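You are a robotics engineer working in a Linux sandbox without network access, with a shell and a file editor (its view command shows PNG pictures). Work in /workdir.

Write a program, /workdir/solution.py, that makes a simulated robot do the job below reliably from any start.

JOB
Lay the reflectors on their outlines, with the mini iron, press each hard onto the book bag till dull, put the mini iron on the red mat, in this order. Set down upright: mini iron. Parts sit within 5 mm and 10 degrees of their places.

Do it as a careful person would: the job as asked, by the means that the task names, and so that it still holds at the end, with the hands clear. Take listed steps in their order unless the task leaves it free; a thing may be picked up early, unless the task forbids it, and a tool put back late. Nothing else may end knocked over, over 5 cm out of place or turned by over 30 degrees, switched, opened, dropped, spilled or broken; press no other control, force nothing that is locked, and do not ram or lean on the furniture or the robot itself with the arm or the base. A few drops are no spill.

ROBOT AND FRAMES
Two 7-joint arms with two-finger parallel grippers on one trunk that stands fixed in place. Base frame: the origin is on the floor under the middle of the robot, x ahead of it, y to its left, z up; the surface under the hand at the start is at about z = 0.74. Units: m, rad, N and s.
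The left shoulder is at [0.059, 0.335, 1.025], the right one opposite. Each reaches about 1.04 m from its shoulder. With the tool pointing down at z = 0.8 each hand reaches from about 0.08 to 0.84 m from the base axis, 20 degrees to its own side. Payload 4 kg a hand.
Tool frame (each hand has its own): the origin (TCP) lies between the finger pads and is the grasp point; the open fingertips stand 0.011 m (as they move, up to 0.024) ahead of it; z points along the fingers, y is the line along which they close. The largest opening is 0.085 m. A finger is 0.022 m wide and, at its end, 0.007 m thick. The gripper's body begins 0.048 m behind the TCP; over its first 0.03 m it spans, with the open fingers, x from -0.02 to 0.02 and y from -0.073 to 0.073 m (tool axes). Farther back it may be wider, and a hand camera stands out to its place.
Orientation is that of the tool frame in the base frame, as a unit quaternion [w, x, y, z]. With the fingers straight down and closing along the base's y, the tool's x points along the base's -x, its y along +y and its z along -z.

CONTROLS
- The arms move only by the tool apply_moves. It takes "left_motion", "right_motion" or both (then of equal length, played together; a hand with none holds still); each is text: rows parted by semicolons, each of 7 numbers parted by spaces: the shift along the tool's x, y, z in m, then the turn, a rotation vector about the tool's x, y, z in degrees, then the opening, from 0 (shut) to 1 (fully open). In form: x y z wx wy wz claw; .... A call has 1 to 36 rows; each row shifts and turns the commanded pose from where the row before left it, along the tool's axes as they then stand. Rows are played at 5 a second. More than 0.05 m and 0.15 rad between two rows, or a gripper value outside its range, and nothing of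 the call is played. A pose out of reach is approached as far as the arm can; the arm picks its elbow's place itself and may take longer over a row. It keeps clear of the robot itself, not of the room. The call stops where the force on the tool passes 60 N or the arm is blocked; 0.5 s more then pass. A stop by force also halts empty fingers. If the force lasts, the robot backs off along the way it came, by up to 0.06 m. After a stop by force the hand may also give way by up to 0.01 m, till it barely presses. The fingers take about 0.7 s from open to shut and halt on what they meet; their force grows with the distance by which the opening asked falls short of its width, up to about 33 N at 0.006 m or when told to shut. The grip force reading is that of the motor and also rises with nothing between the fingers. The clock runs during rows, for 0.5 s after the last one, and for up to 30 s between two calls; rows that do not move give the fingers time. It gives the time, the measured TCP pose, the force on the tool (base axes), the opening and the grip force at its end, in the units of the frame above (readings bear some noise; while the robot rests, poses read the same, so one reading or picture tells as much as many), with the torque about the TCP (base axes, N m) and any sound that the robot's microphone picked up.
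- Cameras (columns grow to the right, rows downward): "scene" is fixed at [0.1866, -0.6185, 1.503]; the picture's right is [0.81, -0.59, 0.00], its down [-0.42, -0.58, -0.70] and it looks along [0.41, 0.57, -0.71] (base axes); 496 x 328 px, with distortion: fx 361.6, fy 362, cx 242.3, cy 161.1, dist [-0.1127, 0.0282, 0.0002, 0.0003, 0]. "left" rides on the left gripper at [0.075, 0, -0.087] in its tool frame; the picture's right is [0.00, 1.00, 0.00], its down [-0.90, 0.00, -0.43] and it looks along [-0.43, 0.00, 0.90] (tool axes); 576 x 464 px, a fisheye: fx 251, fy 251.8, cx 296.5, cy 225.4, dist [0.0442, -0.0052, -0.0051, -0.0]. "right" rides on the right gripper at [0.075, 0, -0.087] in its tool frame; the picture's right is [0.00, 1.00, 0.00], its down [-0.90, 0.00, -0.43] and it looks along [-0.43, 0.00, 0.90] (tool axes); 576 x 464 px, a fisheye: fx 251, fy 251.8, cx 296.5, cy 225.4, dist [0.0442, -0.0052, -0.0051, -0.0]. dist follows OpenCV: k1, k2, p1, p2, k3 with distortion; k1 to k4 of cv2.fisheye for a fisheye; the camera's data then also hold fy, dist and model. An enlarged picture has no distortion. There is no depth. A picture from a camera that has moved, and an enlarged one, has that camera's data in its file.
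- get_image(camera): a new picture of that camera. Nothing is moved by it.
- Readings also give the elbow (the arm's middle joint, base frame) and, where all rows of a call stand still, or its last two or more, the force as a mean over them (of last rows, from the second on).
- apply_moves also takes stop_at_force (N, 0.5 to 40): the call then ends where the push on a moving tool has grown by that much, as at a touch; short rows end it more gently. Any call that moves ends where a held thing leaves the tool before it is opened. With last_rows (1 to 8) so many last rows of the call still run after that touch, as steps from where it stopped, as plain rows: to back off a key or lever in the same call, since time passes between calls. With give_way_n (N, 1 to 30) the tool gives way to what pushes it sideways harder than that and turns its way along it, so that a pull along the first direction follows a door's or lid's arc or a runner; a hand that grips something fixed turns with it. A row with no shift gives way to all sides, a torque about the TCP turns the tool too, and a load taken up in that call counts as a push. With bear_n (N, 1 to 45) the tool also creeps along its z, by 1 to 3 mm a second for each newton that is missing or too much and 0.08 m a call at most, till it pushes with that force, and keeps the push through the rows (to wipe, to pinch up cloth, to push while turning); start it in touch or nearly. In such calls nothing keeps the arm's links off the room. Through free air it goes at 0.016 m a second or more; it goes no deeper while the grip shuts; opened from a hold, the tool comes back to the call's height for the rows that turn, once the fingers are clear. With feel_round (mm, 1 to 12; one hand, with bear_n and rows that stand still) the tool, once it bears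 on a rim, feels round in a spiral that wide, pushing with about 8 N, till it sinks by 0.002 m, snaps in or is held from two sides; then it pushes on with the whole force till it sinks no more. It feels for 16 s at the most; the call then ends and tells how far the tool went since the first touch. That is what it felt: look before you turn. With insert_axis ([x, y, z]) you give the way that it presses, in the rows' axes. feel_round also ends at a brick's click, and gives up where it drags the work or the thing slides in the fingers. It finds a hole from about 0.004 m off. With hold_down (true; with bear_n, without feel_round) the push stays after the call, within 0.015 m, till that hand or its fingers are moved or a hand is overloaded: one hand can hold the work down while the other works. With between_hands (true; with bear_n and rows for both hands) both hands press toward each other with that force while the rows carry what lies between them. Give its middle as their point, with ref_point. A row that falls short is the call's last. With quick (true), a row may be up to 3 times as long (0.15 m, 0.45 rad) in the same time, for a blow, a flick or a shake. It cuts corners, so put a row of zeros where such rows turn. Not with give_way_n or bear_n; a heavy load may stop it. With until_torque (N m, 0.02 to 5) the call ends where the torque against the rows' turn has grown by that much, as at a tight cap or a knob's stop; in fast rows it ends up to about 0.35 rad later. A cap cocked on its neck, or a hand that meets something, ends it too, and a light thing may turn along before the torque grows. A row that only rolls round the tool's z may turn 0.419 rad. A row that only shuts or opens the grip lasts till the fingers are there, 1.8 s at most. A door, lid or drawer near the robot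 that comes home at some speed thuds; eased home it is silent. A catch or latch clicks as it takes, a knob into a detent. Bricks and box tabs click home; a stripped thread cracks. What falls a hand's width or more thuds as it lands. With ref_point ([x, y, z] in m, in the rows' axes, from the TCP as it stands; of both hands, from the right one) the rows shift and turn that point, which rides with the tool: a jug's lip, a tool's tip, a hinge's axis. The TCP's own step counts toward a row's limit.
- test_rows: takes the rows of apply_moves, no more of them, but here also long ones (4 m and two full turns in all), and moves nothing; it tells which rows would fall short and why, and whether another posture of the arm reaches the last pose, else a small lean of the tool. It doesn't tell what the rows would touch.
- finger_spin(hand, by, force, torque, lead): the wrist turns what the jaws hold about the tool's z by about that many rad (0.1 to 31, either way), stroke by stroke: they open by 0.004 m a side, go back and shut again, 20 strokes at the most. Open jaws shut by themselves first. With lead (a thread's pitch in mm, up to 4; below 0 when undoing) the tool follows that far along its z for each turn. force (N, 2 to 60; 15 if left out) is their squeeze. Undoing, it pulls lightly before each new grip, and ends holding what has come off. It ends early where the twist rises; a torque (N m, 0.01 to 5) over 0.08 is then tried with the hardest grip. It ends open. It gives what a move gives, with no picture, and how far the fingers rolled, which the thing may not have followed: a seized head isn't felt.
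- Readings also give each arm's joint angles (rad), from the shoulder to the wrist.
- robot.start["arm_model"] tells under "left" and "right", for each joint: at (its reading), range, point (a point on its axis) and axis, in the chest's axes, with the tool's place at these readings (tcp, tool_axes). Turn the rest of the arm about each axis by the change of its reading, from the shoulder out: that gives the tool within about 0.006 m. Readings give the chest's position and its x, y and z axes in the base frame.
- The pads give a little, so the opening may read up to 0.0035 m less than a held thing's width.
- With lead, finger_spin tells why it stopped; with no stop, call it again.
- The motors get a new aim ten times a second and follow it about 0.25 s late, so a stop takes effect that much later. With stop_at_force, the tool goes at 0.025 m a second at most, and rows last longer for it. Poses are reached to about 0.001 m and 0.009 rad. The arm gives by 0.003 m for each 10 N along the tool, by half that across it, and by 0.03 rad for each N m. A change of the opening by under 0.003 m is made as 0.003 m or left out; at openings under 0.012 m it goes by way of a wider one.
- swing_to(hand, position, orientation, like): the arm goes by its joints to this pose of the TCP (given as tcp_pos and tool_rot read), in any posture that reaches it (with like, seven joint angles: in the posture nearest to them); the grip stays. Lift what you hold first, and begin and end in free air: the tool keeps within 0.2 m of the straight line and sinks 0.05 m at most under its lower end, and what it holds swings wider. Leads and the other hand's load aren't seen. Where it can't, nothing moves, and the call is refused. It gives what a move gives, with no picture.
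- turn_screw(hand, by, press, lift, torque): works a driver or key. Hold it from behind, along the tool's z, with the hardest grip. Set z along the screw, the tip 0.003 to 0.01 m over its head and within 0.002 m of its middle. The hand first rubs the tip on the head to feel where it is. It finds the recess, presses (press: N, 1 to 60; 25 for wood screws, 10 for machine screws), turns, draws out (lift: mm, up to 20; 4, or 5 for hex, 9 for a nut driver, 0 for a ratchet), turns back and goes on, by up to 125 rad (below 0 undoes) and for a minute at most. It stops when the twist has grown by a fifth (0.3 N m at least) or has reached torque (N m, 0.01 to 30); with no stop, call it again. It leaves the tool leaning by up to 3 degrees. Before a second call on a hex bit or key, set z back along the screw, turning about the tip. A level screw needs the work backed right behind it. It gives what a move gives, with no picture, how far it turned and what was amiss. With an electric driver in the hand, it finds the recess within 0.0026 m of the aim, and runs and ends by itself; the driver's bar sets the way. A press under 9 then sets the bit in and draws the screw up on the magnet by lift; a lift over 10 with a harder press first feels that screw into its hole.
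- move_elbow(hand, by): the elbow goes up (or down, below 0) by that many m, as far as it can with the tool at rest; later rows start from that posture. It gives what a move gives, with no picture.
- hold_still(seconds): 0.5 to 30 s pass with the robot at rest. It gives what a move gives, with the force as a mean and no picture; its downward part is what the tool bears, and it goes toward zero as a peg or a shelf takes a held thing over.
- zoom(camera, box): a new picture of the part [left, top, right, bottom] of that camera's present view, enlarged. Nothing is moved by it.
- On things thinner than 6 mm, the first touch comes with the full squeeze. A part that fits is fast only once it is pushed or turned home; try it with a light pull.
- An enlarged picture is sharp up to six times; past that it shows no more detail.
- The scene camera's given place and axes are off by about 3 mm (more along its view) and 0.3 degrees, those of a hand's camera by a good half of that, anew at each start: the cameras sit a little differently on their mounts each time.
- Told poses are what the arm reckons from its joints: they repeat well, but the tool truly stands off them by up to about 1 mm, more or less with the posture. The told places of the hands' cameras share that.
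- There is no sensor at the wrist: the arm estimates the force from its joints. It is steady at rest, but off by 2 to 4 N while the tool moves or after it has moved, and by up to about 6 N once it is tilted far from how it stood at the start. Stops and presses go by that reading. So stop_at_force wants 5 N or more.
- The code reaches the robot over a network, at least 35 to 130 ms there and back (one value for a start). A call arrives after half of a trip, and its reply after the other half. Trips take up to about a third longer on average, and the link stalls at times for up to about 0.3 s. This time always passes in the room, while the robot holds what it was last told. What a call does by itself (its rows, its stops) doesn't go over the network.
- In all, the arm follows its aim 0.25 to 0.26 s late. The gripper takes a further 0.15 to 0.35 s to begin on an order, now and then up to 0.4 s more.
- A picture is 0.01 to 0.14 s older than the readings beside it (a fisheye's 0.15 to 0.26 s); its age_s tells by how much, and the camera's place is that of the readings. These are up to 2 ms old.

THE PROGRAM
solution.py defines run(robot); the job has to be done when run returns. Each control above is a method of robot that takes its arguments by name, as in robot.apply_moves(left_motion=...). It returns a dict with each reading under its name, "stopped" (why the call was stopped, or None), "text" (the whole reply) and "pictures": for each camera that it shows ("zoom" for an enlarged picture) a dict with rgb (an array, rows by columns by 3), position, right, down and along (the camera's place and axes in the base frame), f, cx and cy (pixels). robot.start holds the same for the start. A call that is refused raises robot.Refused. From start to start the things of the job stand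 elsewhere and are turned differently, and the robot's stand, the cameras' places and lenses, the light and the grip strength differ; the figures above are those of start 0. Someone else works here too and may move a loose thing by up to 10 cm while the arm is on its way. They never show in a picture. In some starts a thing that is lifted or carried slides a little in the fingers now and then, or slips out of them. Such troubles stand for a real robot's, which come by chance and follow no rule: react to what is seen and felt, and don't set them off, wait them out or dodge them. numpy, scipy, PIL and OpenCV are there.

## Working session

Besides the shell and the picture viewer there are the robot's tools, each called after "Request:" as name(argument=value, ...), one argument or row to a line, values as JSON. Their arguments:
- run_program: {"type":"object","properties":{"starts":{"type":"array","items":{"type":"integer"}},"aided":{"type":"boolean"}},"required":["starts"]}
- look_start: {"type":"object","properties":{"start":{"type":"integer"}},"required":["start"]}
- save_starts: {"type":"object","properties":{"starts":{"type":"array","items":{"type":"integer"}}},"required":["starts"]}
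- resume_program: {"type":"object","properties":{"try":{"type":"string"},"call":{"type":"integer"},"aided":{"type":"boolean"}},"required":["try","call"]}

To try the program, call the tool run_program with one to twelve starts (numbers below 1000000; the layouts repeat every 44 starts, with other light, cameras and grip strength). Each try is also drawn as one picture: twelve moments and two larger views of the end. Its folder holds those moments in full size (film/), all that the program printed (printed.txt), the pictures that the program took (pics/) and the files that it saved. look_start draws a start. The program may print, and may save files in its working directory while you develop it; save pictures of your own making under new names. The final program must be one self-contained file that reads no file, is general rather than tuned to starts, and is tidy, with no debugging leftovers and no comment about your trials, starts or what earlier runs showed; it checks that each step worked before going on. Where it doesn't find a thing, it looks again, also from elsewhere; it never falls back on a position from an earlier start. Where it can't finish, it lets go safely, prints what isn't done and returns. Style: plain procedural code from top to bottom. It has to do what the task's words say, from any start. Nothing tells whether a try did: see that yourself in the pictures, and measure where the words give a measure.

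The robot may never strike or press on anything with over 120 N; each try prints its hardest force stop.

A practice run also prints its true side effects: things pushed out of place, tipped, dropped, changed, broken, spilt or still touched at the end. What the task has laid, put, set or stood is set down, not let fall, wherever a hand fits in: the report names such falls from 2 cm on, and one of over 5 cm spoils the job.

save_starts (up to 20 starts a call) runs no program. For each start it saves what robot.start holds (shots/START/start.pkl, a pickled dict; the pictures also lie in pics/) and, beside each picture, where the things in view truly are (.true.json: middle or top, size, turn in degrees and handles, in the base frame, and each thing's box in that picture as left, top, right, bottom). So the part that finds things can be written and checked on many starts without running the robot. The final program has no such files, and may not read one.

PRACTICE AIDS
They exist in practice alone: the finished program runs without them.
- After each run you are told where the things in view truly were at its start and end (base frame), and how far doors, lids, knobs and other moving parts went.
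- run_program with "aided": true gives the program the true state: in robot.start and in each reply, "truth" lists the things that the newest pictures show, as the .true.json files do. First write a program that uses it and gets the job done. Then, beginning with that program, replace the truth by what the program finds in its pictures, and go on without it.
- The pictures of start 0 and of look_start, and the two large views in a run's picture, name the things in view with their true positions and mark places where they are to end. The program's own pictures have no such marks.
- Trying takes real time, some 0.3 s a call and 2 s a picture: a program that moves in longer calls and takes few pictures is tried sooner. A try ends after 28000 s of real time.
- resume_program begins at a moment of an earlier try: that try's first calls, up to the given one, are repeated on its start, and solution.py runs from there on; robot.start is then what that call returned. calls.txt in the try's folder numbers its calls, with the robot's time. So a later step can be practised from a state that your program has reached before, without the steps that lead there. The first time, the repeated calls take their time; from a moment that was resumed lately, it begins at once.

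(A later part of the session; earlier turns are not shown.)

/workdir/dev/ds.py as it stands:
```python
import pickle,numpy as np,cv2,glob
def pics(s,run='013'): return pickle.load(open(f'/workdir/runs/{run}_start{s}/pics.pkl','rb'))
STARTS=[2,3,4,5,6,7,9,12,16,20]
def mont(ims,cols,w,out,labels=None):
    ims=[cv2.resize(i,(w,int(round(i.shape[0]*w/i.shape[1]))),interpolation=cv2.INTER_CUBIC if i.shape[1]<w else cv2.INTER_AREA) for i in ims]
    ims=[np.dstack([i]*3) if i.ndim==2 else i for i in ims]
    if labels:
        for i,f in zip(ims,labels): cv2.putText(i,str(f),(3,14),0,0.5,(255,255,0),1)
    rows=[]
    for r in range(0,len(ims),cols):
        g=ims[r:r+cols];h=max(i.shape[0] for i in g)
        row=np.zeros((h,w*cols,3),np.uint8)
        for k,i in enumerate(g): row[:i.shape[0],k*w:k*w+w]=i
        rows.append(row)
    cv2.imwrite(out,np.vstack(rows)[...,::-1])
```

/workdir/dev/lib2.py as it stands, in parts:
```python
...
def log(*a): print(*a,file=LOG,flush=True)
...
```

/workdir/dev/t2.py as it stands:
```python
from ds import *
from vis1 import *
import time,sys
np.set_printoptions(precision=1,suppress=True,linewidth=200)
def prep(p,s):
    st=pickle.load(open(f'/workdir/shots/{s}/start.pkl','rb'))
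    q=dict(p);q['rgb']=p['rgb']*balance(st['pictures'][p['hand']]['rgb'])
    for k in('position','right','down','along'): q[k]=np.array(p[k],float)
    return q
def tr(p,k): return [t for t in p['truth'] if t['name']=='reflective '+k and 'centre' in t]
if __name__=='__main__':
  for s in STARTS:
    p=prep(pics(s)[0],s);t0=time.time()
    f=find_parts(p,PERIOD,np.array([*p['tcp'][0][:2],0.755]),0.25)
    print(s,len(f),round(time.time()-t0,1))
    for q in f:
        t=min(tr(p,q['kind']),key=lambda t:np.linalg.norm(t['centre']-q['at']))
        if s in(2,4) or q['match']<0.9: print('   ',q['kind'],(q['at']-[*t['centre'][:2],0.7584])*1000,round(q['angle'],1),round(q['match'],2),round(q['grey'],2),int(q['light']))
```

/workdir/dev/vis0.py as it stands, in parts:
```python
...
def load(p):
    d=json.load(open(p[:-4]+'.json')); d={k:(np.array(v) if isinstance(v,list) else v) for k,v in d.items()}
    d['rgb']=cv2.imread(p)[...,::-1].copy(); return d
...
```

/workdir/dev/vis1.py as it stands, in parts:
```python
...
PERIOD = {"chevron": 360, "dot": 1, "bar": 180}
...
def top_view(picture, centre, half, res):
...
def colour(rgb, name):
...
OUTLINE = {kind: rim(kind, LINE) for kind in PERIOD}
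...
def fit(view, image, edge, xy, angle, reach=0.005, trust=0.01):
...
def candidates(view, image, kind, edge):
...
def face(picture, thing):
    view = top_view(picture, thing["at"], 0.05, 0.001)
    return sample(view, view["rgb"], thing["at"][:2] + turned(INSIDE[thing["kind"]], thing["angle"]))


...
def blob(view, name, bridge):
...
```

```bash
cd /workdir/dev; cat > t4.py <<'E'
from t2 import *
ims=[]
for s in (3,6,4):
    p=prep(pics(s)[1],s)
    b=blob(top_view(p,np.array([*p['tcp'][0][:2],0.765]),0.35,0.002),'blue',0.008)
    view = top_view(p, b['at'], 0.19, 0.001);ims.append(np.uint8(np.clip(view['rgb'],0,255)))
    for kind in PERIOD:
        for at, angle in candidates(view, view["white"], kind, OUTLINE[kind])[:5]:
            close = top_view(p, at, 0.055, 0.0003)
            o = fit(close, close["white"], OUTLINE[kind], at, angle, 0.003, 1000);o['kind']=kind
            o2 = fit(close, close["white"], OUTLINE[kind], at, angle, 0.003, 0.01)
            if s!=6 or kind!='chevron':print(s,kind,(o['at']-b['at'])*1000,round(o['match'],2),round(o2['match'],2),round(o2['at'][2],4),round(colour(face(p, o), "blue").mean(),2))
mont(ims,3,600,'a.png')
E
python t4.py
```

```text
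3 chevron [30.  55.2  0. ] 0.7 0.8 0.779 1.0
3 chevron [30.1 -0.1  0. ] 0.7 0.8 0.777 1.0
3 chevron [ 30.1 -55.3   0. ] 0.7 1.0 0.7727 1.0
3 chevron [-67.1  38.5  -0. ] 0.34 0.46 0.7448 0.86
3 chevron [-69.1  58.6  -0. ] 0.38 0.48 0.7441 0.9
3 dot [ 29.4 115.4   0. ] 0.62 1.0 0.7716 1.0
3 dot [  29.7 -115.6    0. ] 0.82 1.0 0.7708 1.0
3 dot [ 26.  172.8  -0. ] 0.12 0.18 0.757 0.0
3 dot [-48.8 -33.6  -0. ] 0.22 0.35 0.7351 0.87
3 dot [-51.7 -22.5  -0. ] 0.22 0.25 0.7444 1.0
3 bar [-50.6   0.1   0. ] 0.5 1.0 0.7707 1.0
3 bar [-51.   95.5   0. ] 0.57 1.0 0.7711 1.0
3 bar [-50.4 -96.4   0. ] 0.5 1.0 0.77 1.0
3 bar [-50.6 -11.9   0. ] 0.49 0.82 0.7726 0.96
3 bar [-50.5 -84.3   0. ] 0.49 0.84 0.7734 0.96
6 dot [  30.9 -115.8    0. ] 1.0 1.0 0.7674 1.0
6 dot [ 30.9 114.7   0. ] 0.85 1.0 0.7698 1.0
6 dot [ 29. 174.   0.] 0.22 0.18 0.7659 0.0
6 dot [130.3 120.9  -0. ] 0.25 0.3 0.7787 0.0
6 dot [-50.4 116.4  -0. ] 0.22 0.22 0.7505 1.0
6 bar [-49.3 -95.8   0.1] 1.0 1.0 0.7671 1.0
6 bar [-49.3  -0.9   0.1] 1.0 1.0 0.768 1.0
6 bar [-49.3  93.7   0. ] 0.87 1.0 0.7698 1.0
6 bar [-49.2 -84.6   0. ] 0.82 0.84 0.768 0.96
6 bar [-49.3  10.3   0. ] 0.85 0.82 0.7698 0.96
4 chevron [29.8 -0.   0. ] 1.0 1.0 0.7687 1.0
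4 chevron [ 30.  -55.6   0. ] 1.0 1.0 0.7684 1.0
4 chevron [29.9 55.7  0. ] 1.0 1.0 0.7691 1.0
4 chevron [-67.6 -56.4  -0. ] 0.46 0.6 0.7419 0.96
4 chevron [-69.1  26.3  -0. ] 0.44 0.66 0.7392 0.94
4 dot [ 29.6 116.2   0.1] 1.0 1.0 0.7692 1.0
4 dot [  30.2 -115.8    0.1] 1.0 1.0 0.7678 1.0
4 dot [17.4 11.9 -0. ] 0.5 0.6 0.7433 0.94
4 dot [ -51.6 -128.3   -0. ] 0.38 0.45 0.7529 1.0
4 dot [-51.  -86.4  -0. ] 0.35 0.5 0.7646 1.0
4 bar [-51.1  96.6   0. ] 0.87 1.0 0.7697 1.0
4 bar [-50.6 -95.5   0. ] 0.87 1.0 0.7681 1.0
4 bar [-50.9  -0.6   0. ] 0.87 1.0 0.768 1.0
4 bar [-50.8 -84.4   0. ] 0.85 0.85 0.7678 1.0
4 bar [-50.8  11.6   0. ] 0.85 0.87 0.7698 0.96
```

View /workdir/dev/a.png

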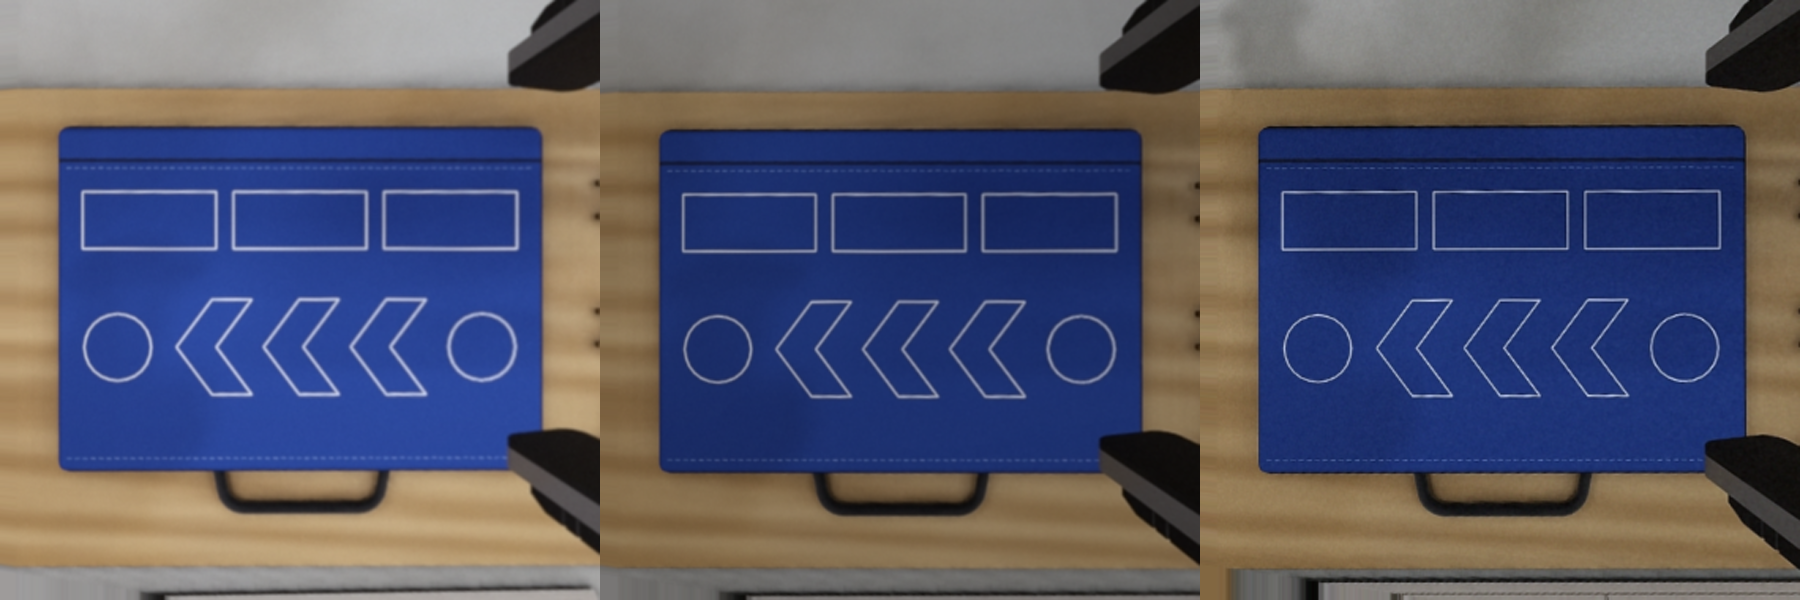

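```bash
cd /workdir/dev; python - <<'E'
import pickle,numpy as np,json
np.set_printoptions(precision=2,suppress=True,linewidth=200)
A=[]
for s in range(48):
    st=pickle.load(open(f'/workdir/shots/{s}/start.pkl','rb'))
    A.append([*st['left_tcp_pos'],*st['left_tool_rot'],*st['left_joint angles'],*st['right_tcp_pos'],*st['right_tool_rot'],*st['right_joint angles'],*st['chest position']])
A=np.array(A);print(A.min(0));print(A.max(0))
print([(j['range']) for j in st['arm_model']['left']['joints']] if 'joints' in st['arm_model']['left'] else st['arm_model']['left'])
print(st.keys())
E
grep -h swing ../runs/013_start*/log.txt | cut -c1-150; cat summ.py | head -30
```

```text
[ 0.29  0.08  1.01 -0.   -0.    1.   -0.   -0.9   0.09 -1.55  1.27 -0.17  1.27 -2.83  0.41 -0.36  1.01 -0.   -0.    1.   -0.   -0.71  0.28 -1.47  1.28 -0.44  1.34 -2.66 -0.   -0.    1.02]
[ 0.52  0.59  1.12  0.    0.    1.    0.    0.33  0.7   0.46  1.66  0.68  1.57  2.83  0.53 -0.09  1.12  0.    0.    1.    0.    0.58  0.66  1.02  1.57  0.65  1.64  2.55  0.    0.    1.03]
{'at': [-0.30089, 0.39497, -1.06587, 1.46451, 0.34488, 1.4837, 2.37941], 'range': [[-3.05433, 3.05433], [-2.19911, 2.19911], [-3.05433, 3.05433], [0.03491, 2.53073], [-3.05433, 3.05433], [-2.04204, 2.04204], [-3.05433, 3.05433]], 'point': [[0.06, 0.33, -0.1284], [0.0584, 0.3351, 0.0], [0.1338, 0.3652, 0.1942], [0.2071, 0.3847, 0.3905], [0.3534, 0.237, 0.3745], [0.4296, 0.164, 0.3653], [0.4295, 0.1639, 0.1978]], 'axis': [[0.0, 0.0, -1.0], [-0.2964, 0.9551, 0.0], [0.3674, 0.114, 0.923], [0.6281, 0.7015, -0.3367], [0.721, -0.6874, -0.0871], [0.6901, 0.7238, 0.0001], [0.0, 0.0002, -1.0]], 'slides': [False, False, False, False, False, False, False], 'tcp': [0.4295, 0.164, 0.0558], 'tool_axes': [[-1.0, -0.0007, 0.0], [-0.0007, 1.0, 0.0002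], [0.0, 0.0002, -1.0]]}
dict_keys(['stopped', 'text', 'time', 'left_tcp_pos', 'left_tool_rot', 'left_force', 'left_ft_torque', 'left_opening', 'left_finger_force', 'left_joint angles', 'left_elbow', 'right_tcp_pos', 'right_tool_rot', 'right_force', 'right_ft_torque', 'right_opening', 'right_finger_force', 'right_joint angles', 'right_elbow', 'chest position', 'chest axes', 'pictures', 'arm_model'])
swing 3.5 [0.42, -0.3803, 0.9805] [-0.634, 0.26, -0.611, 1.836, 0.168, 1.098, 1.531] None []
swing 8.1 [0.4999, 0.2999, 1.0001] [-0.246, 0.398, -0.447, 1.557, 0.176, 1.234, 1.34] None []
swing 3.2 [0.4203, -0.3803, 0.9798] [-0.641, 0.262, -0.616, 1.838, 0.164, 1.094, 1.539] None []
swing 7.4 [0.4998, 0.3001, 1.0003] [-0.234, 0.394, -0.429, 1.557, 0.169, 1.23, 1.351] None []
swing 3.5 [0.4199, -0.3804, 0.9802] [-0.632, 0.258, -0.606, 1.838, 0.162, 1.096, 1.538] None []
swing 8.0 [0.4999, 0.3001, 1.0001] [-0.258, 0.4, -0.464, 1.557, 0.183, 1.232, 1.333] None []
swing 3.5 [0.4196, -0.3804, 0.9803] [-0.649, 0.264, -0.628, 1.834, 0.171, 1.1, 1.531] None []
swing 7.4 [0.4997, 0.3002, 0.9998] [-0.241, 0.394, -0.438, 1.559, 0.171, 1.23, 1.346] None []
swing 3.6 [0.4201, -0.3802, 0.9808] [-0.658, 0.264, -0.642, 1.836, 0.178, 1.098, 1.522] None []
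swing 8.2 [0.4998, 0.2999, 0.9998] [-0.227, 0.393, -0.419, 1.559, 0.162, 1.227, 1.356] None []
swing 3.5 [0.4195, -0.3802, 0.9801] [-0.656, 0.262, -0.635, 1.838, 0.171, 1.096, 1.531] None []
swing 7.8 [0.5001, 0.2999, 0.9999] [-0.227, 0.394, -0.421, 1.557, 0.166, 1.23, 1.353] None []
swing 3.5 [0.4201, -0.3807, 0.9801] [-0.607, 0.255, -0.576, 1.836, 0.155, 1.094, 1.545] None []
swing 8.0 [0.5001, 0.3001, 1.0005] [-0.237, 0.394, -0.435, 1.557, 0.171, 1.232, 1.342] None []
swing 3.7 [0.4199, -0.3796, 0.9798] [-0.635, 0.26, -0.613, 1.838, 0.168, 1.094, 1.531] None []
swing 8.0 [0.5, 0.3, 0.9997] [-0.23, 0.394, -0.424, 1.557, 0.168, 1.23, 1.351] None []
swing 3.5 [0.4194, -0.3803, 0.9801] [-0.625, 0.255, -0.593, 1.838, 0.155, 1.094, 1.543] None []
swing 7.6 [0.5, 0.2998, 1.0] [-0.236, 0.394, -0.435, 1.559, 0.173, 1.229, 1.34] None []
swing 3.6 [0.4196, -0.3805, 0.9797] [-0.627, 0.257, -0.602, 1.84, 0.166, 1.093, 1.534] None []
swing 8.4 [0.5006, 0.3003, 1.0002] [-0.244, 0.396, -0.443, 1.555, 0.175, 1.23, 1.342] None []
import pickle, json, numpy as np, cv2, glob
for s in range(48):
    d=pickle.load(open(f'shots/{s}/start.pkl','rb'))
    th={}
    for c in ['scene','left','right']:
        for t in json.load(open(f'shots/{s}/pics/000_{c}.true.json'))['things']:
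            if 'centre' in t: th[(t['name'],tuple(t['centre']))]=t
    o=[]
    names={}
    for (n,c),t in th.items():
        names[n]=names.get(n,0)+1
        if n in('book bag','mini iron','reflector board'): o.append(f"{n[-4:]} {c} {t['yaw']}")
    print(s,d['left_tcp_pos'],d['right_tcp_pos'],' | '.join(sorted(o)),[ (n[-5:],k) for n,k in sorted(names.items()) if 'reflective' in n],[n for n in names if n not in('book bag','mini iron','reflector board','red mat','mini iron slider') and 'reflective' not in n], d['pictures']['scene']['position'])
for c in ['scene','left','right']:
  for k in range(3):
    ims=[pickle.load(open(f'shots/{s}/start.pkl','rb'))['pictures'][c]['rgb'] for s in range(k*16,k*16+16)]
    ims=[cv2.resize(i,(480,360)) for i in ims]
    m=np.vstack([np.hstack(ims[r*4:r*4+4]) for r in range(4)])
    cv2.imwrite(f'dev/m_{c}_{k}.png',m[...,::-1])
```

```bash
cd /workdir/dev; cat > core.py <<'E'
"""Lay the reflectors on the book bag's outlines, iron them on, and put the iron on the red mat.

Lengths are in metres and angles in degrees. A hand's attitude is its heading (the direction of the
camera side of the gripper) and its lean (how far the fingers point that way from straight down).
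"""

import cv2
import numpy as np
from scipy.spatial.transform import Rotation

UP = np.array([0.0, 0.0, 1.0])
TABLE = 0.74
OPEN = 0.085
SHOULDER = {"left": np.array([0.06, 0.332, 1.025]), "right": np.array([0.06, -0.332, 1.025])}
REST = {"left": np.array([0.42, 0.38, 0.98]), "right": np.array([0.42, -0.38, 0.98])}
OTHER = {"left": "right", "right": "left"}

# Shapes seen from above, counter-clockwise. The iron's origin lies under the middle of its handle.
SHAPES = {
    "chevron": [(0.0205, 0), (-0.0005, 0.028), (-0.0205, 0.028), (0.0005, 0), (-0.0205, -0.028), (-0.0005, -0.028)],
    "dot": [(0.019 * np.cos(a), 0.019 * np.sin(a)) for a in np.radians(np.arange(0, 360, 9))],
    "bar": [(0.04, 0.016), (-0.04, 0.016), (-0.04, -0.016), (0.04, -0.016)],
    "iron": [(0.0805, 0), (0.0565, 0.0186), (0.0365, 0.0273), (0.0165, 0.032), (-0.008, 0.0337), (-0.041, 0.0315),
             (-0.041, -0.0315), (-0.008, -0.0337), (0.0165, -0.032), (0.0365, -0.0273), (0.0565, -0.0186)],
    "mat": [(0.09, 0.06), (-0.09, 0.06), (-0.09, -0.06), (0.09, -0.06)],
}
KINDS = ["chevron", "dot", "bar"]
PERIOD = {"chevron": 360, "dot": 1, "bar": 180}  # turn after which a reflector looks the same
WIDTH = {"chevron": 0.056, "dot": 0.038, "bar": 0.032, "iron": 0.0275}  # between the fingers
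THICK = 0.0024  # of a reflector
LINE = 0.00265  # from a reflector's edge to the outer edge of its outline
BODY, HANDLE = 0.0315, 0.076  # tops of the iron's body and handle over its sole
CARRY = 0.047  # an iron that slides down in the fingers still clears the reflectors

now = {}  # the latest readings
cameras = {}  # per camera: colour gains, and the mount of a hand's camera
bag = {}  # its place and angle, and its outlines
spare = []  # reflectors seen that are not yet in an outline
iron = {}  # where it was last seen, and how it is held
mat = {}


# ---------------------------------------------------------------- geometry

def unit(angle):
    return np.array([np.cos(np.radians(angle)), np.sin(np.radians(angle)), 0.0])


def wrap(angle, period=360):
    return (angle + period / 2) % period - period / 2


def turned(points, angle):
    c, s, _ = unit(angle)
    return np.asarray(points) @ np.array([[c, s], [-s, c]])


def apart(a, b):
    return np.linalg.norm(a[:2] - b[:2])


def at_height(point, z):
    return np.array([point[0], point[1], z])


def rim(kind, grow=0.0):
    """Points along a shape's edge, and the outward normals there."""
    corners = np.array(SHAPES[kind])
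    points, normals = [], []
    for a, b in zip(corners, np.roll(corners, -1, 0)):
        length = np.linalg.norm(b - a)
        along = (b - a) / length
        normal = np.array([along[1], -along[0]])
        n = max(1, int(length / 0.003) - 1)
        for s in length / 2 + 0.003 * (np.arange(n) - (n - 1) / 2):
            points.append(a + s * along + grow * normal)
            normals.append(normal)
    return np.array(points), np.array(normals)


def depth_in(kind, points):
    """How far each point lies inside a shape (below 0: outside)."""
    contour = np.float32(SHAPES[kind])
    return np.array([cv2.pointPolygonTest(contour, (float(x), float(y)), True) for x, y in points])


def depth_on(thing, points):
    return depth_in(thing["kind"], turned(points[:, :2] - thing["at"][:2], -thing["angle"]))


def face_points(thing):
    grid = np.mgrid[-0.039:0.04:0.003, -0.027:0.028:0.003].reshape(2, -1).T
    return thing["at"][:2] + turned(grid[depth_in(thing["kind"], grid) > 0.003], thing["angle"])


def place_of(outline):
    """An outline as a thing in the base frame."""
    at = bag["at"] + np.append(turned(outline["offset"], bag["angle"]), 0)
    return {"kind": outline["kind"], "at": at, "angle": bag["angle"] + outline["turn"]}


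# ---------------------------------------------------------------- pictures

def project(camera, points):
    d = points - camera["position"]
    x, y, z = d @ camera["right"], d @ camera["down"], d @ camera["along"]
    k = camera.get("dist")
    if camera.get("model") == "fisheye":
        r = np.hypot(x, y) + 1e-9
        a = np.arctan2(r, z)
        gain = a * (1 + k[0] * a ** 2 + k[1] * a ** 4 + k[2] * a ** 6 + k[3] * a ** 8) / r
    else:
        gain = 1 / np.maximum(z, 1e-3)
        if k is not None:
            r2 = np.minimum((x * x + y * y) * gain ** 2, 2)
            gain = gain * (1 + k[0] * r2 + k[1] * r2 ** 2)
    return camera["cx"] + camera["f"] * x * gain, camera["cy"] + camera.get("fy", camera["f"]) * y * gain


def grey_gains(rgb):
    """Channel gains that take the colour cast out of the lightest things in view."""
    pixels = rgb.reshape(-1, 3)
    light = pixels.min(1)
    grey = np.median(pixels[light >= np.percentile(light, 92)], axis=0)
    return np.float32(grey.mean() / grey)


def top_view(picture, centre, half, res):
    """The level square round centre as seen in the picture: rows along x, columns along y."""
    steps = np.arange(-half, half, res)
    u, v = project(picture, centre + np.stack(np.meshgrid(steps, steps, [0.0], indexing="ij"), -1)[:, :, 0])
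    rgb = cv2.remap(picture["rgb"], np.float32(u), np.float32(v), cv2.INTER_LINEAR, borderMode=cv2.BORDER_REPLICATE)
    rgb = cv2.GaussianBlur(rgb, (0, 0), max(0.5, 0.0003 / res)) + 1
    rows, cols = picture["rgb"].shape[:2]
    seen = np.float32((u > 1) & (u < cols - 2) & (v > 1) & (v < rows - 2))
    return {"rgb": rgb, "white": rgb.min(2), "seen": seen, "corner": centre[:2] - half, "res": res,
            "z": centre[2], "eye": np.array(picture["position"])}


def sample(view, image, points):
    cells = np.float32((points - view["corner"]) / view["res"]).reshape(len(points), -1, 2)
    values = cv2.remap(image, cells[..., 1].copy(), cells[..., 0].copy(), cv2.INTER_LINEAR)
    return values.reshape(points.shape[:-1] + image.shape[2:])


def disc(view, diameter):
    n = 2 * int(round(diameter / view["res"] / 2)) + 1
    return cv2.getStructuringElement(cv2.MORPH_ELLIPSE, (n, n))


def without_lines(view):
    return cv2.morphologyEx(view["white"], cv2.MORPH_OPEN, disc(view, 0.003))


def coloured(rgb, name):
    r, g, b = np.moveaxis(rgb, -1, 0)
    if name == "blue":
        return (b > 1.7 * r) & (b > 1.35 * g) & (b > 25)
    if name == "red":
        return (r > 2 * g) & (r > 2 * b) & (r > 35)
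    if name == "teal":
        return (g > 1.25 * r) & (b > 1.15 * r) & (b < 1.25 * g) & (g > 28)
    return (rgb.max(-1) < 1.3 * rgb.min(-1)) & (g > 40)


def blob(view, colour, least_area):
    """The rectangle round the largest patch of a colour."""
    mask = np.uint8(coloured(view["rgb"], colour) & (view["seen"] > 0))
    mask = cv2.morphologyEx(mask, cv2.MORPH_OPEN, np.ones((3, 3)))
    mask = cv2.morphologyEx(mask, cv2.MORPH_CLOSE, disc(view, 0.008))
    contours = cv2.findContours(mask, cv2.RETR_EXTERNAL, cv2.CHAIN_APPROX_SIMPLE)[0]
    contour = max(contours, key=cv2.contourArea, default=None)
    if contour is None or cv2.contourArea(contour) * view["res"] ** 2 < least_area:
        return None
    middle, size, angle = cv2.minAreaRect(contour[:, :, ::-1].copy())
    return {"at": np.append(view["corner"] + np.array(middle) * view["res"], view["z"]),
            "angle": angle if size[0] > size[1] else angle + 90}


def candidates(view, image, kind, edge):
    """Rough places and angles at which the image darkens outward all along the edge."""
    gx, gy = np.gradient(cv2.GaussianBlur(np.log(image), (0, 0), 0.8))
    size = np.hypot(gx, gy) + 1e-9
    pad = int(0.05 / view["res"])
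    maps = []
    for c, s, _ in map(unit, range(0, 360, 15)):
        strength = np.minimum(size / 0.03, 1) * np.maximum(-(gx * c + gy * s) / size, 0) ** 8 * view["seen"]
        maps.append(np.pad(cv2.dilate(np.float32(strength), np.ones((2, 2))), pad))
    rows, cols = image.shape
    best, best_angle = np.zeros_like(image), np.zeros_like(image)
    for angle in range(0, PERIOD[kind], 6):
        points, normals = turned(edge[0][::2], angle), turned(edge[1][::2], angle)
        ways = np.round(np.degrees(np.arctan2(normals[:, 1], normals[:, 0])) / 15).astype(int) % 24
        cells = np.round(points / view["res"]).astype(int) + pad
        score = sum(maps[way][i:i + rows, j:j + cols] for (i, j), way in zip(cells, ways)) / len(ways)
        best_angle[score > best] = angle
        best = np.maximum(best, score)
    peaks = np.argwhere((best == cv2.dilate(best, disc(view, 0.012))) & (best > 0.45))
    peaks = sorted(peaks, key=lambda p: -best[tuple(p)])[:10]
    return [(np.append(view["corner"] + p * view["res"], view["z"]), float(best_angle[tuple(p)])) for p in peaks]


def fit(view, image, edge, at, angle, reach=0.005, hold_height=0.01, hold_swell=1000):
    """Move an edge onto the nearby places where the image darkens outward.

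    Its apparent size gives its height; swell allows for the blur of thin lines. The two holds weigh,
    in edge points, against a change of these.
    """
    res, xy, scale, swell = view["res"], at[:2].copy(), 1.0, 0.0
    size = np.sqrt((edge[0] ** 2).sum(1).mean())
    gap = max(1, int(round(0.0012 / res)))
    holds = np.array([0.01, 0.01, 0.05, hold_height, hold_swell])
    for span in (reach, 0.7 * reach, 0.002, 0.0015, 0.001):
        normals = turned(edge[1], angle)
        arms = scale * turned(edge[0], angle) + swell * normals
        n = int(span / res) + 1
        offsets = res * (np.arange(2 * n + 1 + gap) - n - gap / 2)
        points = (xy + arms)[:, None] + offsets[None, :, None] * normals[:, None]
        profile = sample(view, image, points)
        drop = profile[:, :-gap] - profile[:, gap:]
        each, k = np.arange(len(arms)), drop.argmax(1)
        seen = sample(view, view["seen"], points).min(1) > 0.99
        found = seen & (drop[each, k] > 0.06 * profile[each, k]) & (k > 0) & (k < 2 * n)
        miss = (k - n) * res
        slopes = np.column_stack([normals, (arms[:, 0] * normals[:, 1] - arms[:, 1] * normals[:, 0]) / size,
                                  (arms * normals).sum(1) / size, np.ones(len(arms))])
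        pull = holds * [0, 0, 0, (scale - 1) * size, swell]
        weight = found / (1 + (miss / span) ** 2)
        for _ in range(5):
            step = np.linalg.solve(slopes.T @ (weight[:, None] * slopes) + np.diag(holds), slopes.T @ (weight * miss) - pull)
            weight = found / (1 + ((miss - slopes @ step) / max(0.0004, span / 5)) ** 2) ** 2
        xy, angle = xy + step[:2], angle + np.degrees(step[2] / size)
        scale, swell = np.clip(scale + step[3] / size, 0.6, 1.6), swell + step[4]
    hits = found & (abs(miss - slopes @ step) < 0.0008)
    return {"at": view["eye"] + (np.append(xy, view["z"]) - view["eye"]) / scale, "angle": angle,
            "hits": hits, "match": hits.mean(), "outside": xy + arms + 0.003 * normals}


# ---------------------------------------------------------------- finding things in a picture

def face_colours(picture, thing):
    view = top_view(picture, thing["at"], 0.05, 0.001)
    return sample(view, view["rgb"], face_points(thing))


def fit_reflector(picture, kind, at, angle, hold_height=0.01):
    view = top_view(picture, at, 0.055, 0.0003)
    part = dict(fit(view, without_lines(view), rim(kind), at, angle, 0.006, hold_height), kind=kind)
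    real = part["match"] > 0.6 and abs(part["at"][2] - at[2]) < 0.035
    return part if real and coloured(face_colours(picture, part), "grey").mean() > 0.85 else None


def find_reflectors(picture, kinds, centre, half):
    """The reflectors round centre, other than those that sit in their outlines."""
    view = top_view(picture, centre, half, 0.0015)
    image = without_lines(view)
    fits = [fit_reflector(picture, kind, at, angle) for kind in kinds for at, angle in candidates(view, image, kind, rim(kind))]
    parts = []
    for part in sorted(filter(None, fits), key=lambda p: -p["match"]):
        if all((depth_on(other, face_points(part)) > 0).mean() < 0.6 for other in parts):
            parts.append(part)
    filled = [place_of(o) for o in bag["outlines"] if o["state"] != "open"]
    return [p for p in parts if all(p["kind"] != f["kind"] or apart(p["at"], f["at"]) > 0.012 for f in filled)]


def find_outlines(picture, centre):
    view = top_view(picture, centre, 0.19, 0.001)
    fits, outlines = [], []
    for kind in KINDS:
        for at, angle in candidates(view, view["white"], kind, rim(kind, LINE)):
            close = top_view(picture, at, 0.055, 0.0003)
            fits.append(dict(fit(close, close["white"], rim(kind, LINE), at, angle, 0.003, 1000, 0.01), kind=kind))
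    for outline in sorted(fits, key=lambda o: -o["match"]):
        new = all(apart(outline["at"], other["at"]) > 0.04 for other in outlines)
        if new and outline["match"] > 0.88 and coloured(face_colours(picture, outline), "blue").mean() > 0.9:
            outlines.append(outline)
    return outlines


def learn_bag(picture, near):
    """Note the bag's place and the outlines on it."""
    patch = blob(top_view(picture, near, 0.3, 0.002), "blue", 0.05)
    outlines = find_outlines(picture, patch["at"]) if patch else []
    if not outlines:
        return False
    view = top_view(picture, patch["at"], 0.19, 0.0004)
    heights = [fit(view, view["white"], rim("bar", LINE), o["at"], o["angle"], 0.002, 0.01, 0.01)["at"][2]
               for o in outlines if o["kind"] == "bar"]
    z = np.median(heights) if heights else near[2]
    shrink = (view["eye"][2] - z) / (view["eye"][2] - near[2])
    bag.update(at=view["eye"] + (patch["at"] - view["eye"]) * shrink, angle=patch["angle"], outlines=[])
    for o in outlines:
        bag["outlines"].append({"kind": o["kind"], "offset": turned((o["at"] - patch["at"])[:2] * shrink, -patch["angle"]),
                                "turn": 0 if o["kind"] == "dot" else o["angle"] - patch["angle"],
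                                "state": "open", "tries": 0, "presses": 0})
    return True


def follow_bag(picture, centre, half):
    """Bring the bag's place up to date from the outlines round centre. False if they are not found."""
    view = top_view(picture, at_height(centre, bag["at"][2]), half, 0.0004)
    rims = [(o, rim(o["kind"], LINE)) for o in bag["outlines"]]
    edge = (np.vstack([o["offset"] + turned(r[0], o["turn"]) for o, r in rims]),
            np.vstack([turned(r[1], o["turn"]) for o, r in rims]))
    shifts = sorted(([x, y, 0] for x in (-0.007, 0, 0.007) for y in (-0.007, 0, 0.007)), key=np.linalg.norm)
    guesses = [(bag["at"] + shift, bag["angle"]) for shift in shifts]
    patch = blob(top_view(picture, bag["at"], 0.35, 0.002), "blue", 0.05)
    if patch:
        guesses += [(patch["at"], patch["angle"]), (patch["at"], patch["angle"] + 180)]
    for at, angle in guesses:
        found = fit(view, view["white"], edge, at, angle, 0.006, 0.3, 3)
        on_bag = coloured(sample(view, view["rgb"], found["outside"]), "blue") & (sample(view, view["seen"], found["outside"]) > 0.99)
        hits = (found["hits"] & on_bag).sum()
        if hits >= 30 and hits > 0.75 * on_bag.sum() and abs(found["at"][2] - at[2]) < 0.012:
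            bag.update(at=found["at"], angle=found["angle"])
            return True
    return False


def judge(picture, outline, tolerance):
    """Note whether an outline is open, holds its reflector ("laid") or holds it dull, if the picture shows that."""
    place = place_of(outline)
    view = top_view(picture, place["at"], 0.055, 0.001)
    if sample(view, view["seen"], face_points(place)).min() < 0.99:
        return None
    part = fit_reflector(picture, place["kind"], place["at"] + THICK * UP, place["angle"], 1000)
    if part is None:
        if coloured(face_colours(picture, place), "blue").mean() > 0.2:
            outline["state"] = "open"
        return None
    outline["miss"] = apart(part["at"], place["at"])
    askew = abs(wrap(part["angle"] - place["angle"], PERIOD[place["kind"]]))
    around = sample(view, view["rgb"], place["at"][:2] + turned(rim(place["kind"], 0.007)[0], place["angle"]))
    cloth = around[coloured(around, "blue")]
    if len(cloth) < 10:
        return None
    outline["shine"] = np.median(face_colours(picture, part).min(1)) / np.median(cloth[:, 2])
    if outline["presses"] and outline["shine"] < 1.0:
        outline["state"] = "dull"
    else:
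        outline["state"] = "laid" if outline["miss"] < tolerance and askew < 2000 * tolerance else "open"
    return part


def find_iron(picture, near):
    """The point of the sole under the handle's middle, and the way that the nose points."""
    handle = blob(top_view(picture, near + HANDLE * UP, 0.2, 0.001), "teal", 0.0012)
    if handle is None:
        return None
    view = top_view(picture, at_height(handle["at"], near[2] + BODY), 0.1, 0.0005)
    body = max((fit(view, view["white"], rim("iron"), handle["at"], handle["angle"] + flip, 0.008) for flip in (0, 180)),
               key=lambda f: f["match"])
    if body["match"] < 0.45 or abs(body["at"][2] - view["z"]) > 0.035:
        return None
    sole = body["at"][2] - BODY
    top = view["eye"] + (handle["at"] - view["eye"]) * (view["eye"][2] - sole - HANDLE) / (view["eye"][2] - handle["at"][2])
    return {"at": at_height(top, sole), "angle": body["angle"]}


def find_mat(picture, near, angle=None):
    """The mat, from its red patch or, where the iron hides part of it, from its last place."""
    guesses = [] if angle is None else [(near, angle)]
    patch = blob(top_view(picture, near, 0.3, 0.002), "red", 0.008)
    if patch:
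        guesses.append((patch["at"], patch["angle"]))
    best = None
    for at, way in guesses:
        view = top_view(picture, at, 0.13, 0.0005)
        redness = np.maximum(view["rgb"][..., 0] / view["rgb"][..., 1] - 1, 0.5) * (view["rgb"][..., 0] > 30)
        found = fit(view, np.float32(redness), rim("mat"), at, way, 0.012, 0.3)
        ends = abs(rim("mat")[1][:, 0]) > 0.5
        if found["hits"][ends].mean() > 0.2 and found["hits"][~ends].mean() > 0.2 and (best is None or found["match"] > best["match"]):
            best = found
    return best
E
cat > t5.py <<'E'
from ds import *
import core
from core import *
import time,sys
np.set_printoptions(precision=1,suppress=True,linewidth=220)
def prep(p,s):
    st=pickle.load(open(f'/workdir/shots/{s}/start.pkl','rb'))
    q=dict(p);q['rgb']=p['rgb']*grey_gains(st['pictures'][p['hand']]['rgb'])
    return q
def tr(p,k): return [t for t in p['truth'] if t['name']==k and 'centre' in t]
if __name__=='__main__':
  for s in STARTS:
    P=[prep(p,s) for p in pics(s)];p=P[1];t0=time.time()
    B=np.array(tr(p,'book bag')[0]['centre'])
    ok=learn_bag(p,np.array([*p['tcp'][0][:2],0.765]))
    print(s,ok,len(bag['outlines']),(bag['at']-[*B[:2],0.765])*1000,round(time.time()-t0,1))
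    O=sorted(bag['outlines'],key=lambda o:(o['kind'],place_of(o)['at'][1]))
    print('   ',' '.join(str((place_of(o)['at']-place_of(O[4])['at'])[:2]*1000) for o in O))
    res={}
    for p in P[2:]:
        if p['tag'] not in('held','check','press','dull'): continue
        tc=p['tcp'][0];t0=time.time()
        if p['tag'] in('held','check'):
            c=tc+(0.03 if p['tag']=='held' else 0.05)*p['tcp'][1][:,0]
            ok=follow_bag(p,c,0.1)
        else: ok=follow_bag(p,bag['at'],0.19)
        if p['tag']=='held':
            o=min((o for o in O if o['kind']==p['kind']),key=lambda o:apart(place_of(o)['at'],c))
            res.setdefault('held',[]).append(f"{int(ok)}{(place_of(o)['at']-[*B[:2],0.765]-([-0.07,0,0] if o['kind']=='bar' else [0.01,0,0]))[[0,2]]*1000}")
        elif p['tag']=='check':
            o=min((o for o in O if o['kind']==p['kind']),key=lambda o:apart(place_of(o)['at'],c))
            part=judge(p,o,0.003)
            res.setdefault('check',[]).append(f"{int(ok)}{(part['at']-place_of(o)['at'])[:2]*1000}{o['shine']:.2f}" if part else f'{int(ok)} none')
        elif p['tag']=='press':
            for o in O: o['presses']=1;o['state']='?'
            for o in O: judge(p,o,0.004)
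            res.setdefault('press',[]).append(f"{int(ok)}"+''.join(o['state'][0] for o in O))
        else:
            for o in O:
                part=judge(p,o,0.0035)
                res.setdefault('dull',[]).append(f"{int(ok)}{(part['at']-place_of(o)['at'])[:2]*1000}{o['shine']:.2f}" if part else f'{int(ok)} '+o['state'])
    for k in res: print('   ',k,' '.join(res[k]))
E
python t5.py
```

```text
2 True 8 [-16.3   1.2   0.4] 1.0
    [-80.3 -95. ] [-80.1   0.2] [-80.   95.4] [  0.1 -55. ] [0. 0.] [ 0.1 55.2] [  -0.  -115.1] [  0.2 115.4]
    held 1[3.7 1.7] 1[3.5 1.3] 1[3.2 1.2] 1[3.6 1. ] 1[3.6 0.7] 1[1.9 3.8] 0[3.  1.5] 1[0.7 1.3]
    check 1[-2.3  0.6]1.68 1[-2.7 -0.6]1.69 1 none 1[-1.8  0.3]1.64 1[-3.   0.9]1.40 1[-1.5 -0.9]1.82 1[-3.1 -1.6]1.77 1[0. 0.]1.76
    press 1l??llll? 1??llll?d 1???????? 1??d?ll?? 1?d?lll?? 1???ll?d? 1???l?ddd 1????dddd
    dull 1[-2.4  5.1]0.69 1[-3.1 -2.1]0.71 1[-2.1  0.6]0.67 1[-3.  -0.2]0.70 1[-2.7 -0.6]0.69 1[-2.8 -0. ]0.70 1[-3.2  0.9]0.67 1 dull
3 True 8 [-16.6   3.1   2.3] 0.8
    [-79.6 -94.7] [-79.6  -0.2] [-79.6  94.5] [  0.1 -54.9] [0. 0.] [-0.  54.6] [   0.2 -114.6] [ -0.  114.3]
    held 1[2.7 1.7] 1[2.5 1.5] 1[2.9 2.1] 1[2.6 1.4] 1[1.9 2.7] 1[-1.   5.4] 0[2.2 3.4] 0[2.4 2.6]
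    check 1[-3.1  1. ]1.58 1[-2.9 -1.2]1.55 1[-3.2 -0.3]1.70 1[-3.7 -0.2]1.56 1[-3.  -0.1]1.38 1[-2.9 -2.6]1.64 1[-3.5 -2.6]1.67 0[-4.9 -3.6]1.68
    press 0o??oolo? 1??llll?d 1?????l?d 1??d?ll?d 1?d?llld? 1???ll?dd 1???l?ddd 1????dddd
    dull 1[-4.4  5.3]0.72 1[-3.6 -2.6]0.73 1[-3.  -2.4]0.70 1[-3.3 -0.2]0.73 1[-3.2 -1.1]0.72 1[-2.9  1.1]0.72 1[-2.8 -0.1]0.69 1[-3.7 -0.3]0.71
4 True 8 [-13.6   2.6   2.5] 0.7
    [-80.  -95.1] [-80.1  -0.1] [-80.4  95.3] [  0.1 -55. ] [0. 0.] [-0.1 55.1] [   0.3 -114.9] [ -0.1 115.5]
    held 1[4.9 3. ] 1[5.6 3.8] 1[ 4.2 -1.7] 0[ 3.  -2.1] 0[5.6 2.4] 0[ 3.3 -1.3] 0[5.4 2.9] 1[1.8 5.4]
    check 1[-3.3 -0.2]1.64 1[-3.3  1.4]1.72 1 none 1[-2.9  0.9]1.58 1[-2.5  0.7]1.43 1[-2.7 -0.5]1.81 1[-0.1 -3.6]1.86 1[-0.  -2.4]1.84
    press 1l??looo? 1??looo?o 1?o?o?o?o 1??o?oo?o 1?o?oooo? 1o??oo?oo 1?o?o?ooo 1??o?oooo
    dull 1 open 1 open 1 open 1 open 1 open 1 open 1 open 1 open
5 True 8 [-16.5   2.    0. ] 0.7
    [-80.5 -94.9] [-80.3   0.2] [-80.   95.7] [ -0.2 -55.1] [0. 0.] [ 0.2 55.1] [  -0.3 -115.2] [  0.5 115.4]
    held 1[4.2 1.3] 1[3.6 2.2] 1[3.  1.8] 1[3.2 1.2] 1[3.5 1.7] 0[3.8 1.8] 0[2.6 1.3] 0[2.6 1.7]
    check 1[-2.6  0.7]1.71 1[-3.   0.3]1.63 1[-2.9 -1.1]1.64 1[-2.9 -0.7]1.58 1[-3.3 -0.3]1.59 1[-3.  -1.9]1.78 1[-3.2 -1.6]1.76 1[-0. -2.]1.75
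    press 1l??llll? 1??olll?d 0???????? 1??d?ll?? 1?d?lll?? 0???oo??d 1???l?ddd 1????dddd
    dull 1[-3.1 -2.5]0.68 1[-3.2 -1.5]0.70 1[-3.1 -2. ]0.67 1[-2.7 -0.7]0.70 1[-2.8  0.2]0.69 1 dull 1[-2.8  0. ]0.67 1[-2.9 -0.7]0.68
6 True 8 [-18.    2.4   0.2] 0.8
    [-80.  -94.9] [-80.   0.] [-80.1  95.2] [  0. -55.] [0. 0.] [-0. 55.] [   0.1 -114.8] [  0.1 115.2]
    held 1[1.9 0.8] 1[1.8 0.7] 1[1.6 1.1] 1[ 2.3 -0. ] 1[ 2.9 -0.4] 1[-1.6  1.3] 0[0.4 2.2] 1[-1.5  3.6]
    check 1[-2.6 -1. ]1.63 1[-2.9 -0.7]1.59 1[-3.2 -0.3]1.58 1[-3.  -0.4]1.59 1[-3.1  0.8]1.59 1[-0.1  0. ]1.76 1[-0.3 -0.5]1.73 1[-0.  -1.8]1.76
    press 1l??lllo? 1??llll?d 1???????d 1??d?ll?d 1?d?lll?? 1???ll?dd 1???l?ddd 1????dddd
    dull 1[-3.6 -1.8]0.71 1[-3.3 -1.9]0.73 1[-3.2 -3.3]0.69 1[-3.2 -0.4]0.72 1[-2.9 -0.5]0.71 1[-2.7 -1.1]0.71 1[-2.9  0.9]0.69 1[-3.1 -0.6]0.70
7 True 8 [-16.9   1.7   2.7] 0.8
    [-80.  -94.8] [-80.    0.3] [-79.9  95.2] [ -0.  -54.9] [0. 0.] [-0. 55.] [   0.1 -114.8] [  0.1 115.1]
    held 1[2.6 2.6] 1[2.7 2.8] 1[3.2 3.1] 1[3.1 3.1] 1[1.7 1.6] 1[-0.2  1.7] 0[3.  2.6] 1[2.5 5.4]
    check 1[-2.8 -0.6]1.71 1[-8.1  0.1]1.87 1[-1.9  0.9]1.85 1[-2.8 -0.4]1.65 1[-2.8 -1.6]1.49 1[-2.6 -0.1]1.84 1[-0.1 -1.7]1.86 1[-0.2  0.5]1.86
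    press 0???ooooo
9 True 8 [-18.6   1.4   1.1] 0.7
    [-80.4 -95.1] [-80.1   0.2] [-79.9  95.3] [ -0.  -55.2] [0. 0.] [ 0.1 55. ] [  -0.1 -115.3] [  0.2 115.2]
    held 1[3.1 1.9] 1[2.9 1.4] 1[3.2 1.9] 0[3.  1.2] 1[3.3 1.7] 0[3.  0.9] 0[2.7 2.1] 0[-0.8  3.5]
    check 1[-2.7 -0.5]1.65 1[-2.9  0.3]1.63 1[-3.7  0.1]1.60 1[-3.3 -0.5]1.65 1[-3.4  0.3]1.66 1[-3.6 -0.9]1.77 1[ 0.3 -0.9]1.77 1[-0.2 -2.2]1.75
    press 0???????? 1??llll?d 1???????d 1??d?ll?d 1?d?llld? 1???ll?dd 1???l?ddd 1????dddd
    dull 1[-3.6 -1.2]0.71 1[-2.7 -1.8]0.72 1[-3.4 -1. ]0.70 1[-3.4 -0. ]0.72 1[-3. -0.]0.72 1[-2.8 -0.9]0.72 1[-3.2  0.4]0.69 1[-3.4 -0.4]0.69
12 True 8 [-17.9  -0.3   0.7] 0.8
    [-79.8 -94.9] [-79.8  -0. ] [-79.8  94.7] [  0.1 -54.9] [0. 0.] [-0.  54.9] [   0.3 -114.8] [ -0.  114.7]
    held 1[1.5 0.7] 1[1.6 0.2] 1[1.3 1.3] 1[1.6 0.9] 1[1.3 0.8] 1[-0.4  3.5] 0[1.7 1.5] 0[-1.6  2.8]
    check 1[-2.2  0.5]1.67 1[-2.6 -0.9]1.52 1[-2.9 -0.7]1.49 1[-2.9 -0.1]1.57 1[-3.2  1. ]1.52 1[-2.5 -1.7]1.65 1[-0.1 -1.1]1.72 1[-0.  -0.9]1.62
    press 0???????? 1??llll?? 1???????? 1??d?ll?? 1?d?lll?? 1???l??dd 1???l?dd? 1??????dd
    dull 1[-2.9 -1.5]1.29 1[-2.9 -1.8]0.69 1[-2.5 -1.3]0.65 1[-2.8 -0.4]0.69 1[-2.7 -0.5]0.66 1[-2.7  0.1]0.70 1[-3.   0.8]0.65 1[-3.1  0.2]0.65
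16 True 8 [-15.5   1.6   0. ] 0.7
    [-79.5 -94.6] [-79.6  -0.1] [-79.7  94.4] [  0.1 -54.8] [0. 0.] [-0.  54.8] [   0.3 -114.6] [ -0.1 114.5]
    held 1[ 3.2 -0.3] 1[ 3.7 -0.5] 1[ 4.  -1.3] 1[ 3.  -1.5] 1[5. 1.] 1[4.7 1.3] 1[0.7 1.3] 0[ 4.3 -0.6] 1[0.1 0.4]
    check 1[-3.3 -0.4]1.70 1[-3.2  0.6]1.83 1[-3.1 -0.1]1.79 1[-3.  -0.3]1.57 1[-2.6  0.3]1.61 1[-0.  -2.7]1.65 1[-0.  -2.8]1.67
    press 1l??lllo? 1??llll?d 1???????d 1??d?ll?d 1?d?lllo? 1???ll?od 1???l?dod 1????ddod
    dull 1[-3.7 -0.9]0.75 1[-2.9 -1.4]0.74 1[-2.4  0.8]0.71 1[-3.2  0. ]0.75 1[-3.3  0.6]0.75 1[-3.3 -0.7]0.76 1 open 1[-3.2 -0.4]0.73
20 True 8 [-15.9   0.2   0. ] 0.9
    [-79.5 -94.6] [-79.6  -0.1] [-79.7  94.4] [  0.1 -54.7] [0. 0.] [-0.  54.7] [   0.1 -114.5] [  0.  114.4]
    held 1[ 4.5 -0.4] 1[ 3.7 -0.6] 1[3.8 0.4] 1[ 3.8 -0.8] 0[4.7 0.3] 1[0.5 1.2] 0[3.8 1.2] 0[-0.   2.4]
    check 1[-2.8 -0.5]1.64 1[-3.5  0.2]1.74 1[-3.9  0.1]1.45 1[-3.1 -1.1]1.57 1[-2.5  0.2]1.40 1[-3.1  0.6]1.63 1[ 0.  -0.3]1.63 1[-0.  -0.3]1.62
    press 1l??llll? 1??llll?d 1?????l?d 1??d?ll?d 1?d?oll?? 1???ll?dd 1???l?ddd 1????dd?d
    dull 1[-3.3 -0.5]0.71 1[-3.3 -0.1]0.74 1[-2.9  1.1]0.70 1[-3.5  0.2]0.72 1[-3.4  0.2]0.72 1[-3.  -0.8]0.73 1[-2.1  0.2]0.70 1[-3.1 -1. ]0.71
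```

```bash
cd /workdir; python - <<'E'
import json
for c in('scene','left','right'):
    d=json.load(open(f'shots/2/pics/000_{c}.true.json'))
    print(c,[k for k in d])
    for t in d['things']:
        if c=='scene' or 'centre' not in t: print('  ',str(t)[:230])
E
```

```text
scene ['time_s', 'things']
   {'name': 'book bag', 'centre': [0.604, 0.02, 0.756], 'size': [0.31, 0.254, 0.017], 'yaw': -90.0, 'tilt': 0, 'foot_top_z': [0.748, 0.765], 'box': [174, 120, 276, 207]}
   {'name': 'reflective chevron', 'centre': [0.607, 0.383, 0.757], 'size': [0.041, 0.056, 0.002], 'yaw': -90.0, 'tilt': 0, 'foot_top_z': [0.756, 0.758], 'box': [162, 259, 189, 279]}
   {'name': 'reflective chevron', 'centre': [0.607, 0.315, 0.757], 'size': [0.041, 0.056, 0.002], 'yaw': -90.0, 'tilt': 0, 'foot_top_z': [0.756, 0.758], 'box': [174, 235, 200, 252]}
   {'name': 'reflective chevron', 'centre': [0.607, 0.247, 0.757], 'size': [0.041, 0.056, 0.002], 'yaw': -90.0, 'tilt': 0, 'foot_top_z': [0.756, 0.758], 'box': [183, 212, 208, 228]}
   {'name': 'reflective dot', 'centre': [0.522, 0.36, 0.757], 'size': [0.038, 0.038, 0.002], 'yaw': -90.0, 'tilt': 0, 'foot_top_z': [0.756, 0.758], 'box': [209, 259, 226, 276]}
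   {'name': 'reflective dot', 'centre': [0.522, 0.27, 0.757], 'size': [0.038, 0.038, 0.002], 'yaw': -90.0, 'tilt': 0, 'foot_top_z': [0.756, 0.758], 'box': [220, 226, 236, 241]}
   {'name': 'reflective bar', 'centre': [0.697, 0.383, 0.757], 'size': [0.032, 0.08, 0.002], 'yaw': -90.0, 'tilt': 0, 'foot_top_z': [0.756, 0.758], 'box': [121, 248, 159, 269]}
   {'name': 'reflective bar', 'centre': [0.697, 0.315, 0.757], 'size': [0.032, 0.08, 0.002], 'yaw': -90.0, 'tilt': 0, 'foot_top_z': [0.756, 0.758], 'box': [135, 225, 170, 244]}
   {'name': 'reflective bar', 'centre': [0.697, 0.247, 0.757], 'size': [0.032, 0.08, 0.002], 'yaw': -90.0, 'tilt': 0, 'foot_top_z': [0.756, 0.758], 'box': [146, 204, 181, 220]}
   {'name': 'mini iron', 'centre': [0.591, -0.27, 0.792], 'size': [0.123, 0.07, 0.076], 'yaw': 0.0, 'tilt': 0, 'foot_top_z': [0.754, 0.83], 'handles': [[0.571, -0.27, 0.82]], 'box': [235, 98, 243, 106]}
   {'name': 'red mat', 'top': [0.587, -0.27, 0.754], 'size': [0.18, 0.12], 'yaw': 0.0}
   {'name': 'mini iron slider', 'centre': [0.631, -0.27, 0.792], 'moves': 'slides', 'axis': [1.0, 0.0, 0.0], 'now': 0.011, 'shut_open': [0.0, 0.011]}
   {'name': 'red mat', 'centre': [0.587, -0.27, 0.751], 'size': [0.18, 0.12, 0.005], 'yaw': 0.0, 'tilt': 0, 'foot_top_z': [0.749, 0.754], 'box': [222, 98, 279, 117]}
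   {'name': 'reflector board', 'centre': [0.607, 0.02, 0.748], 'size': [0.82, 0.32, 0.016], 'yaw': -90.0, 'tilt': 0, 'foot_top_z': [0.74, 0.756], 'box': [104, 80, 294, 307]}
left ['time_s', 'things']
   {'name': 'red mat', 'top': [0.587, -0.27, 0.754], 'size': [0.18, 0.12], 'yaw': 0.0}
right ['time_s', 'things']
   {'name': 'red mat', 'top': [0.587, -0.27, 0.754], 'size': [0.18, 0.12], 'yaw': 0.0}
```

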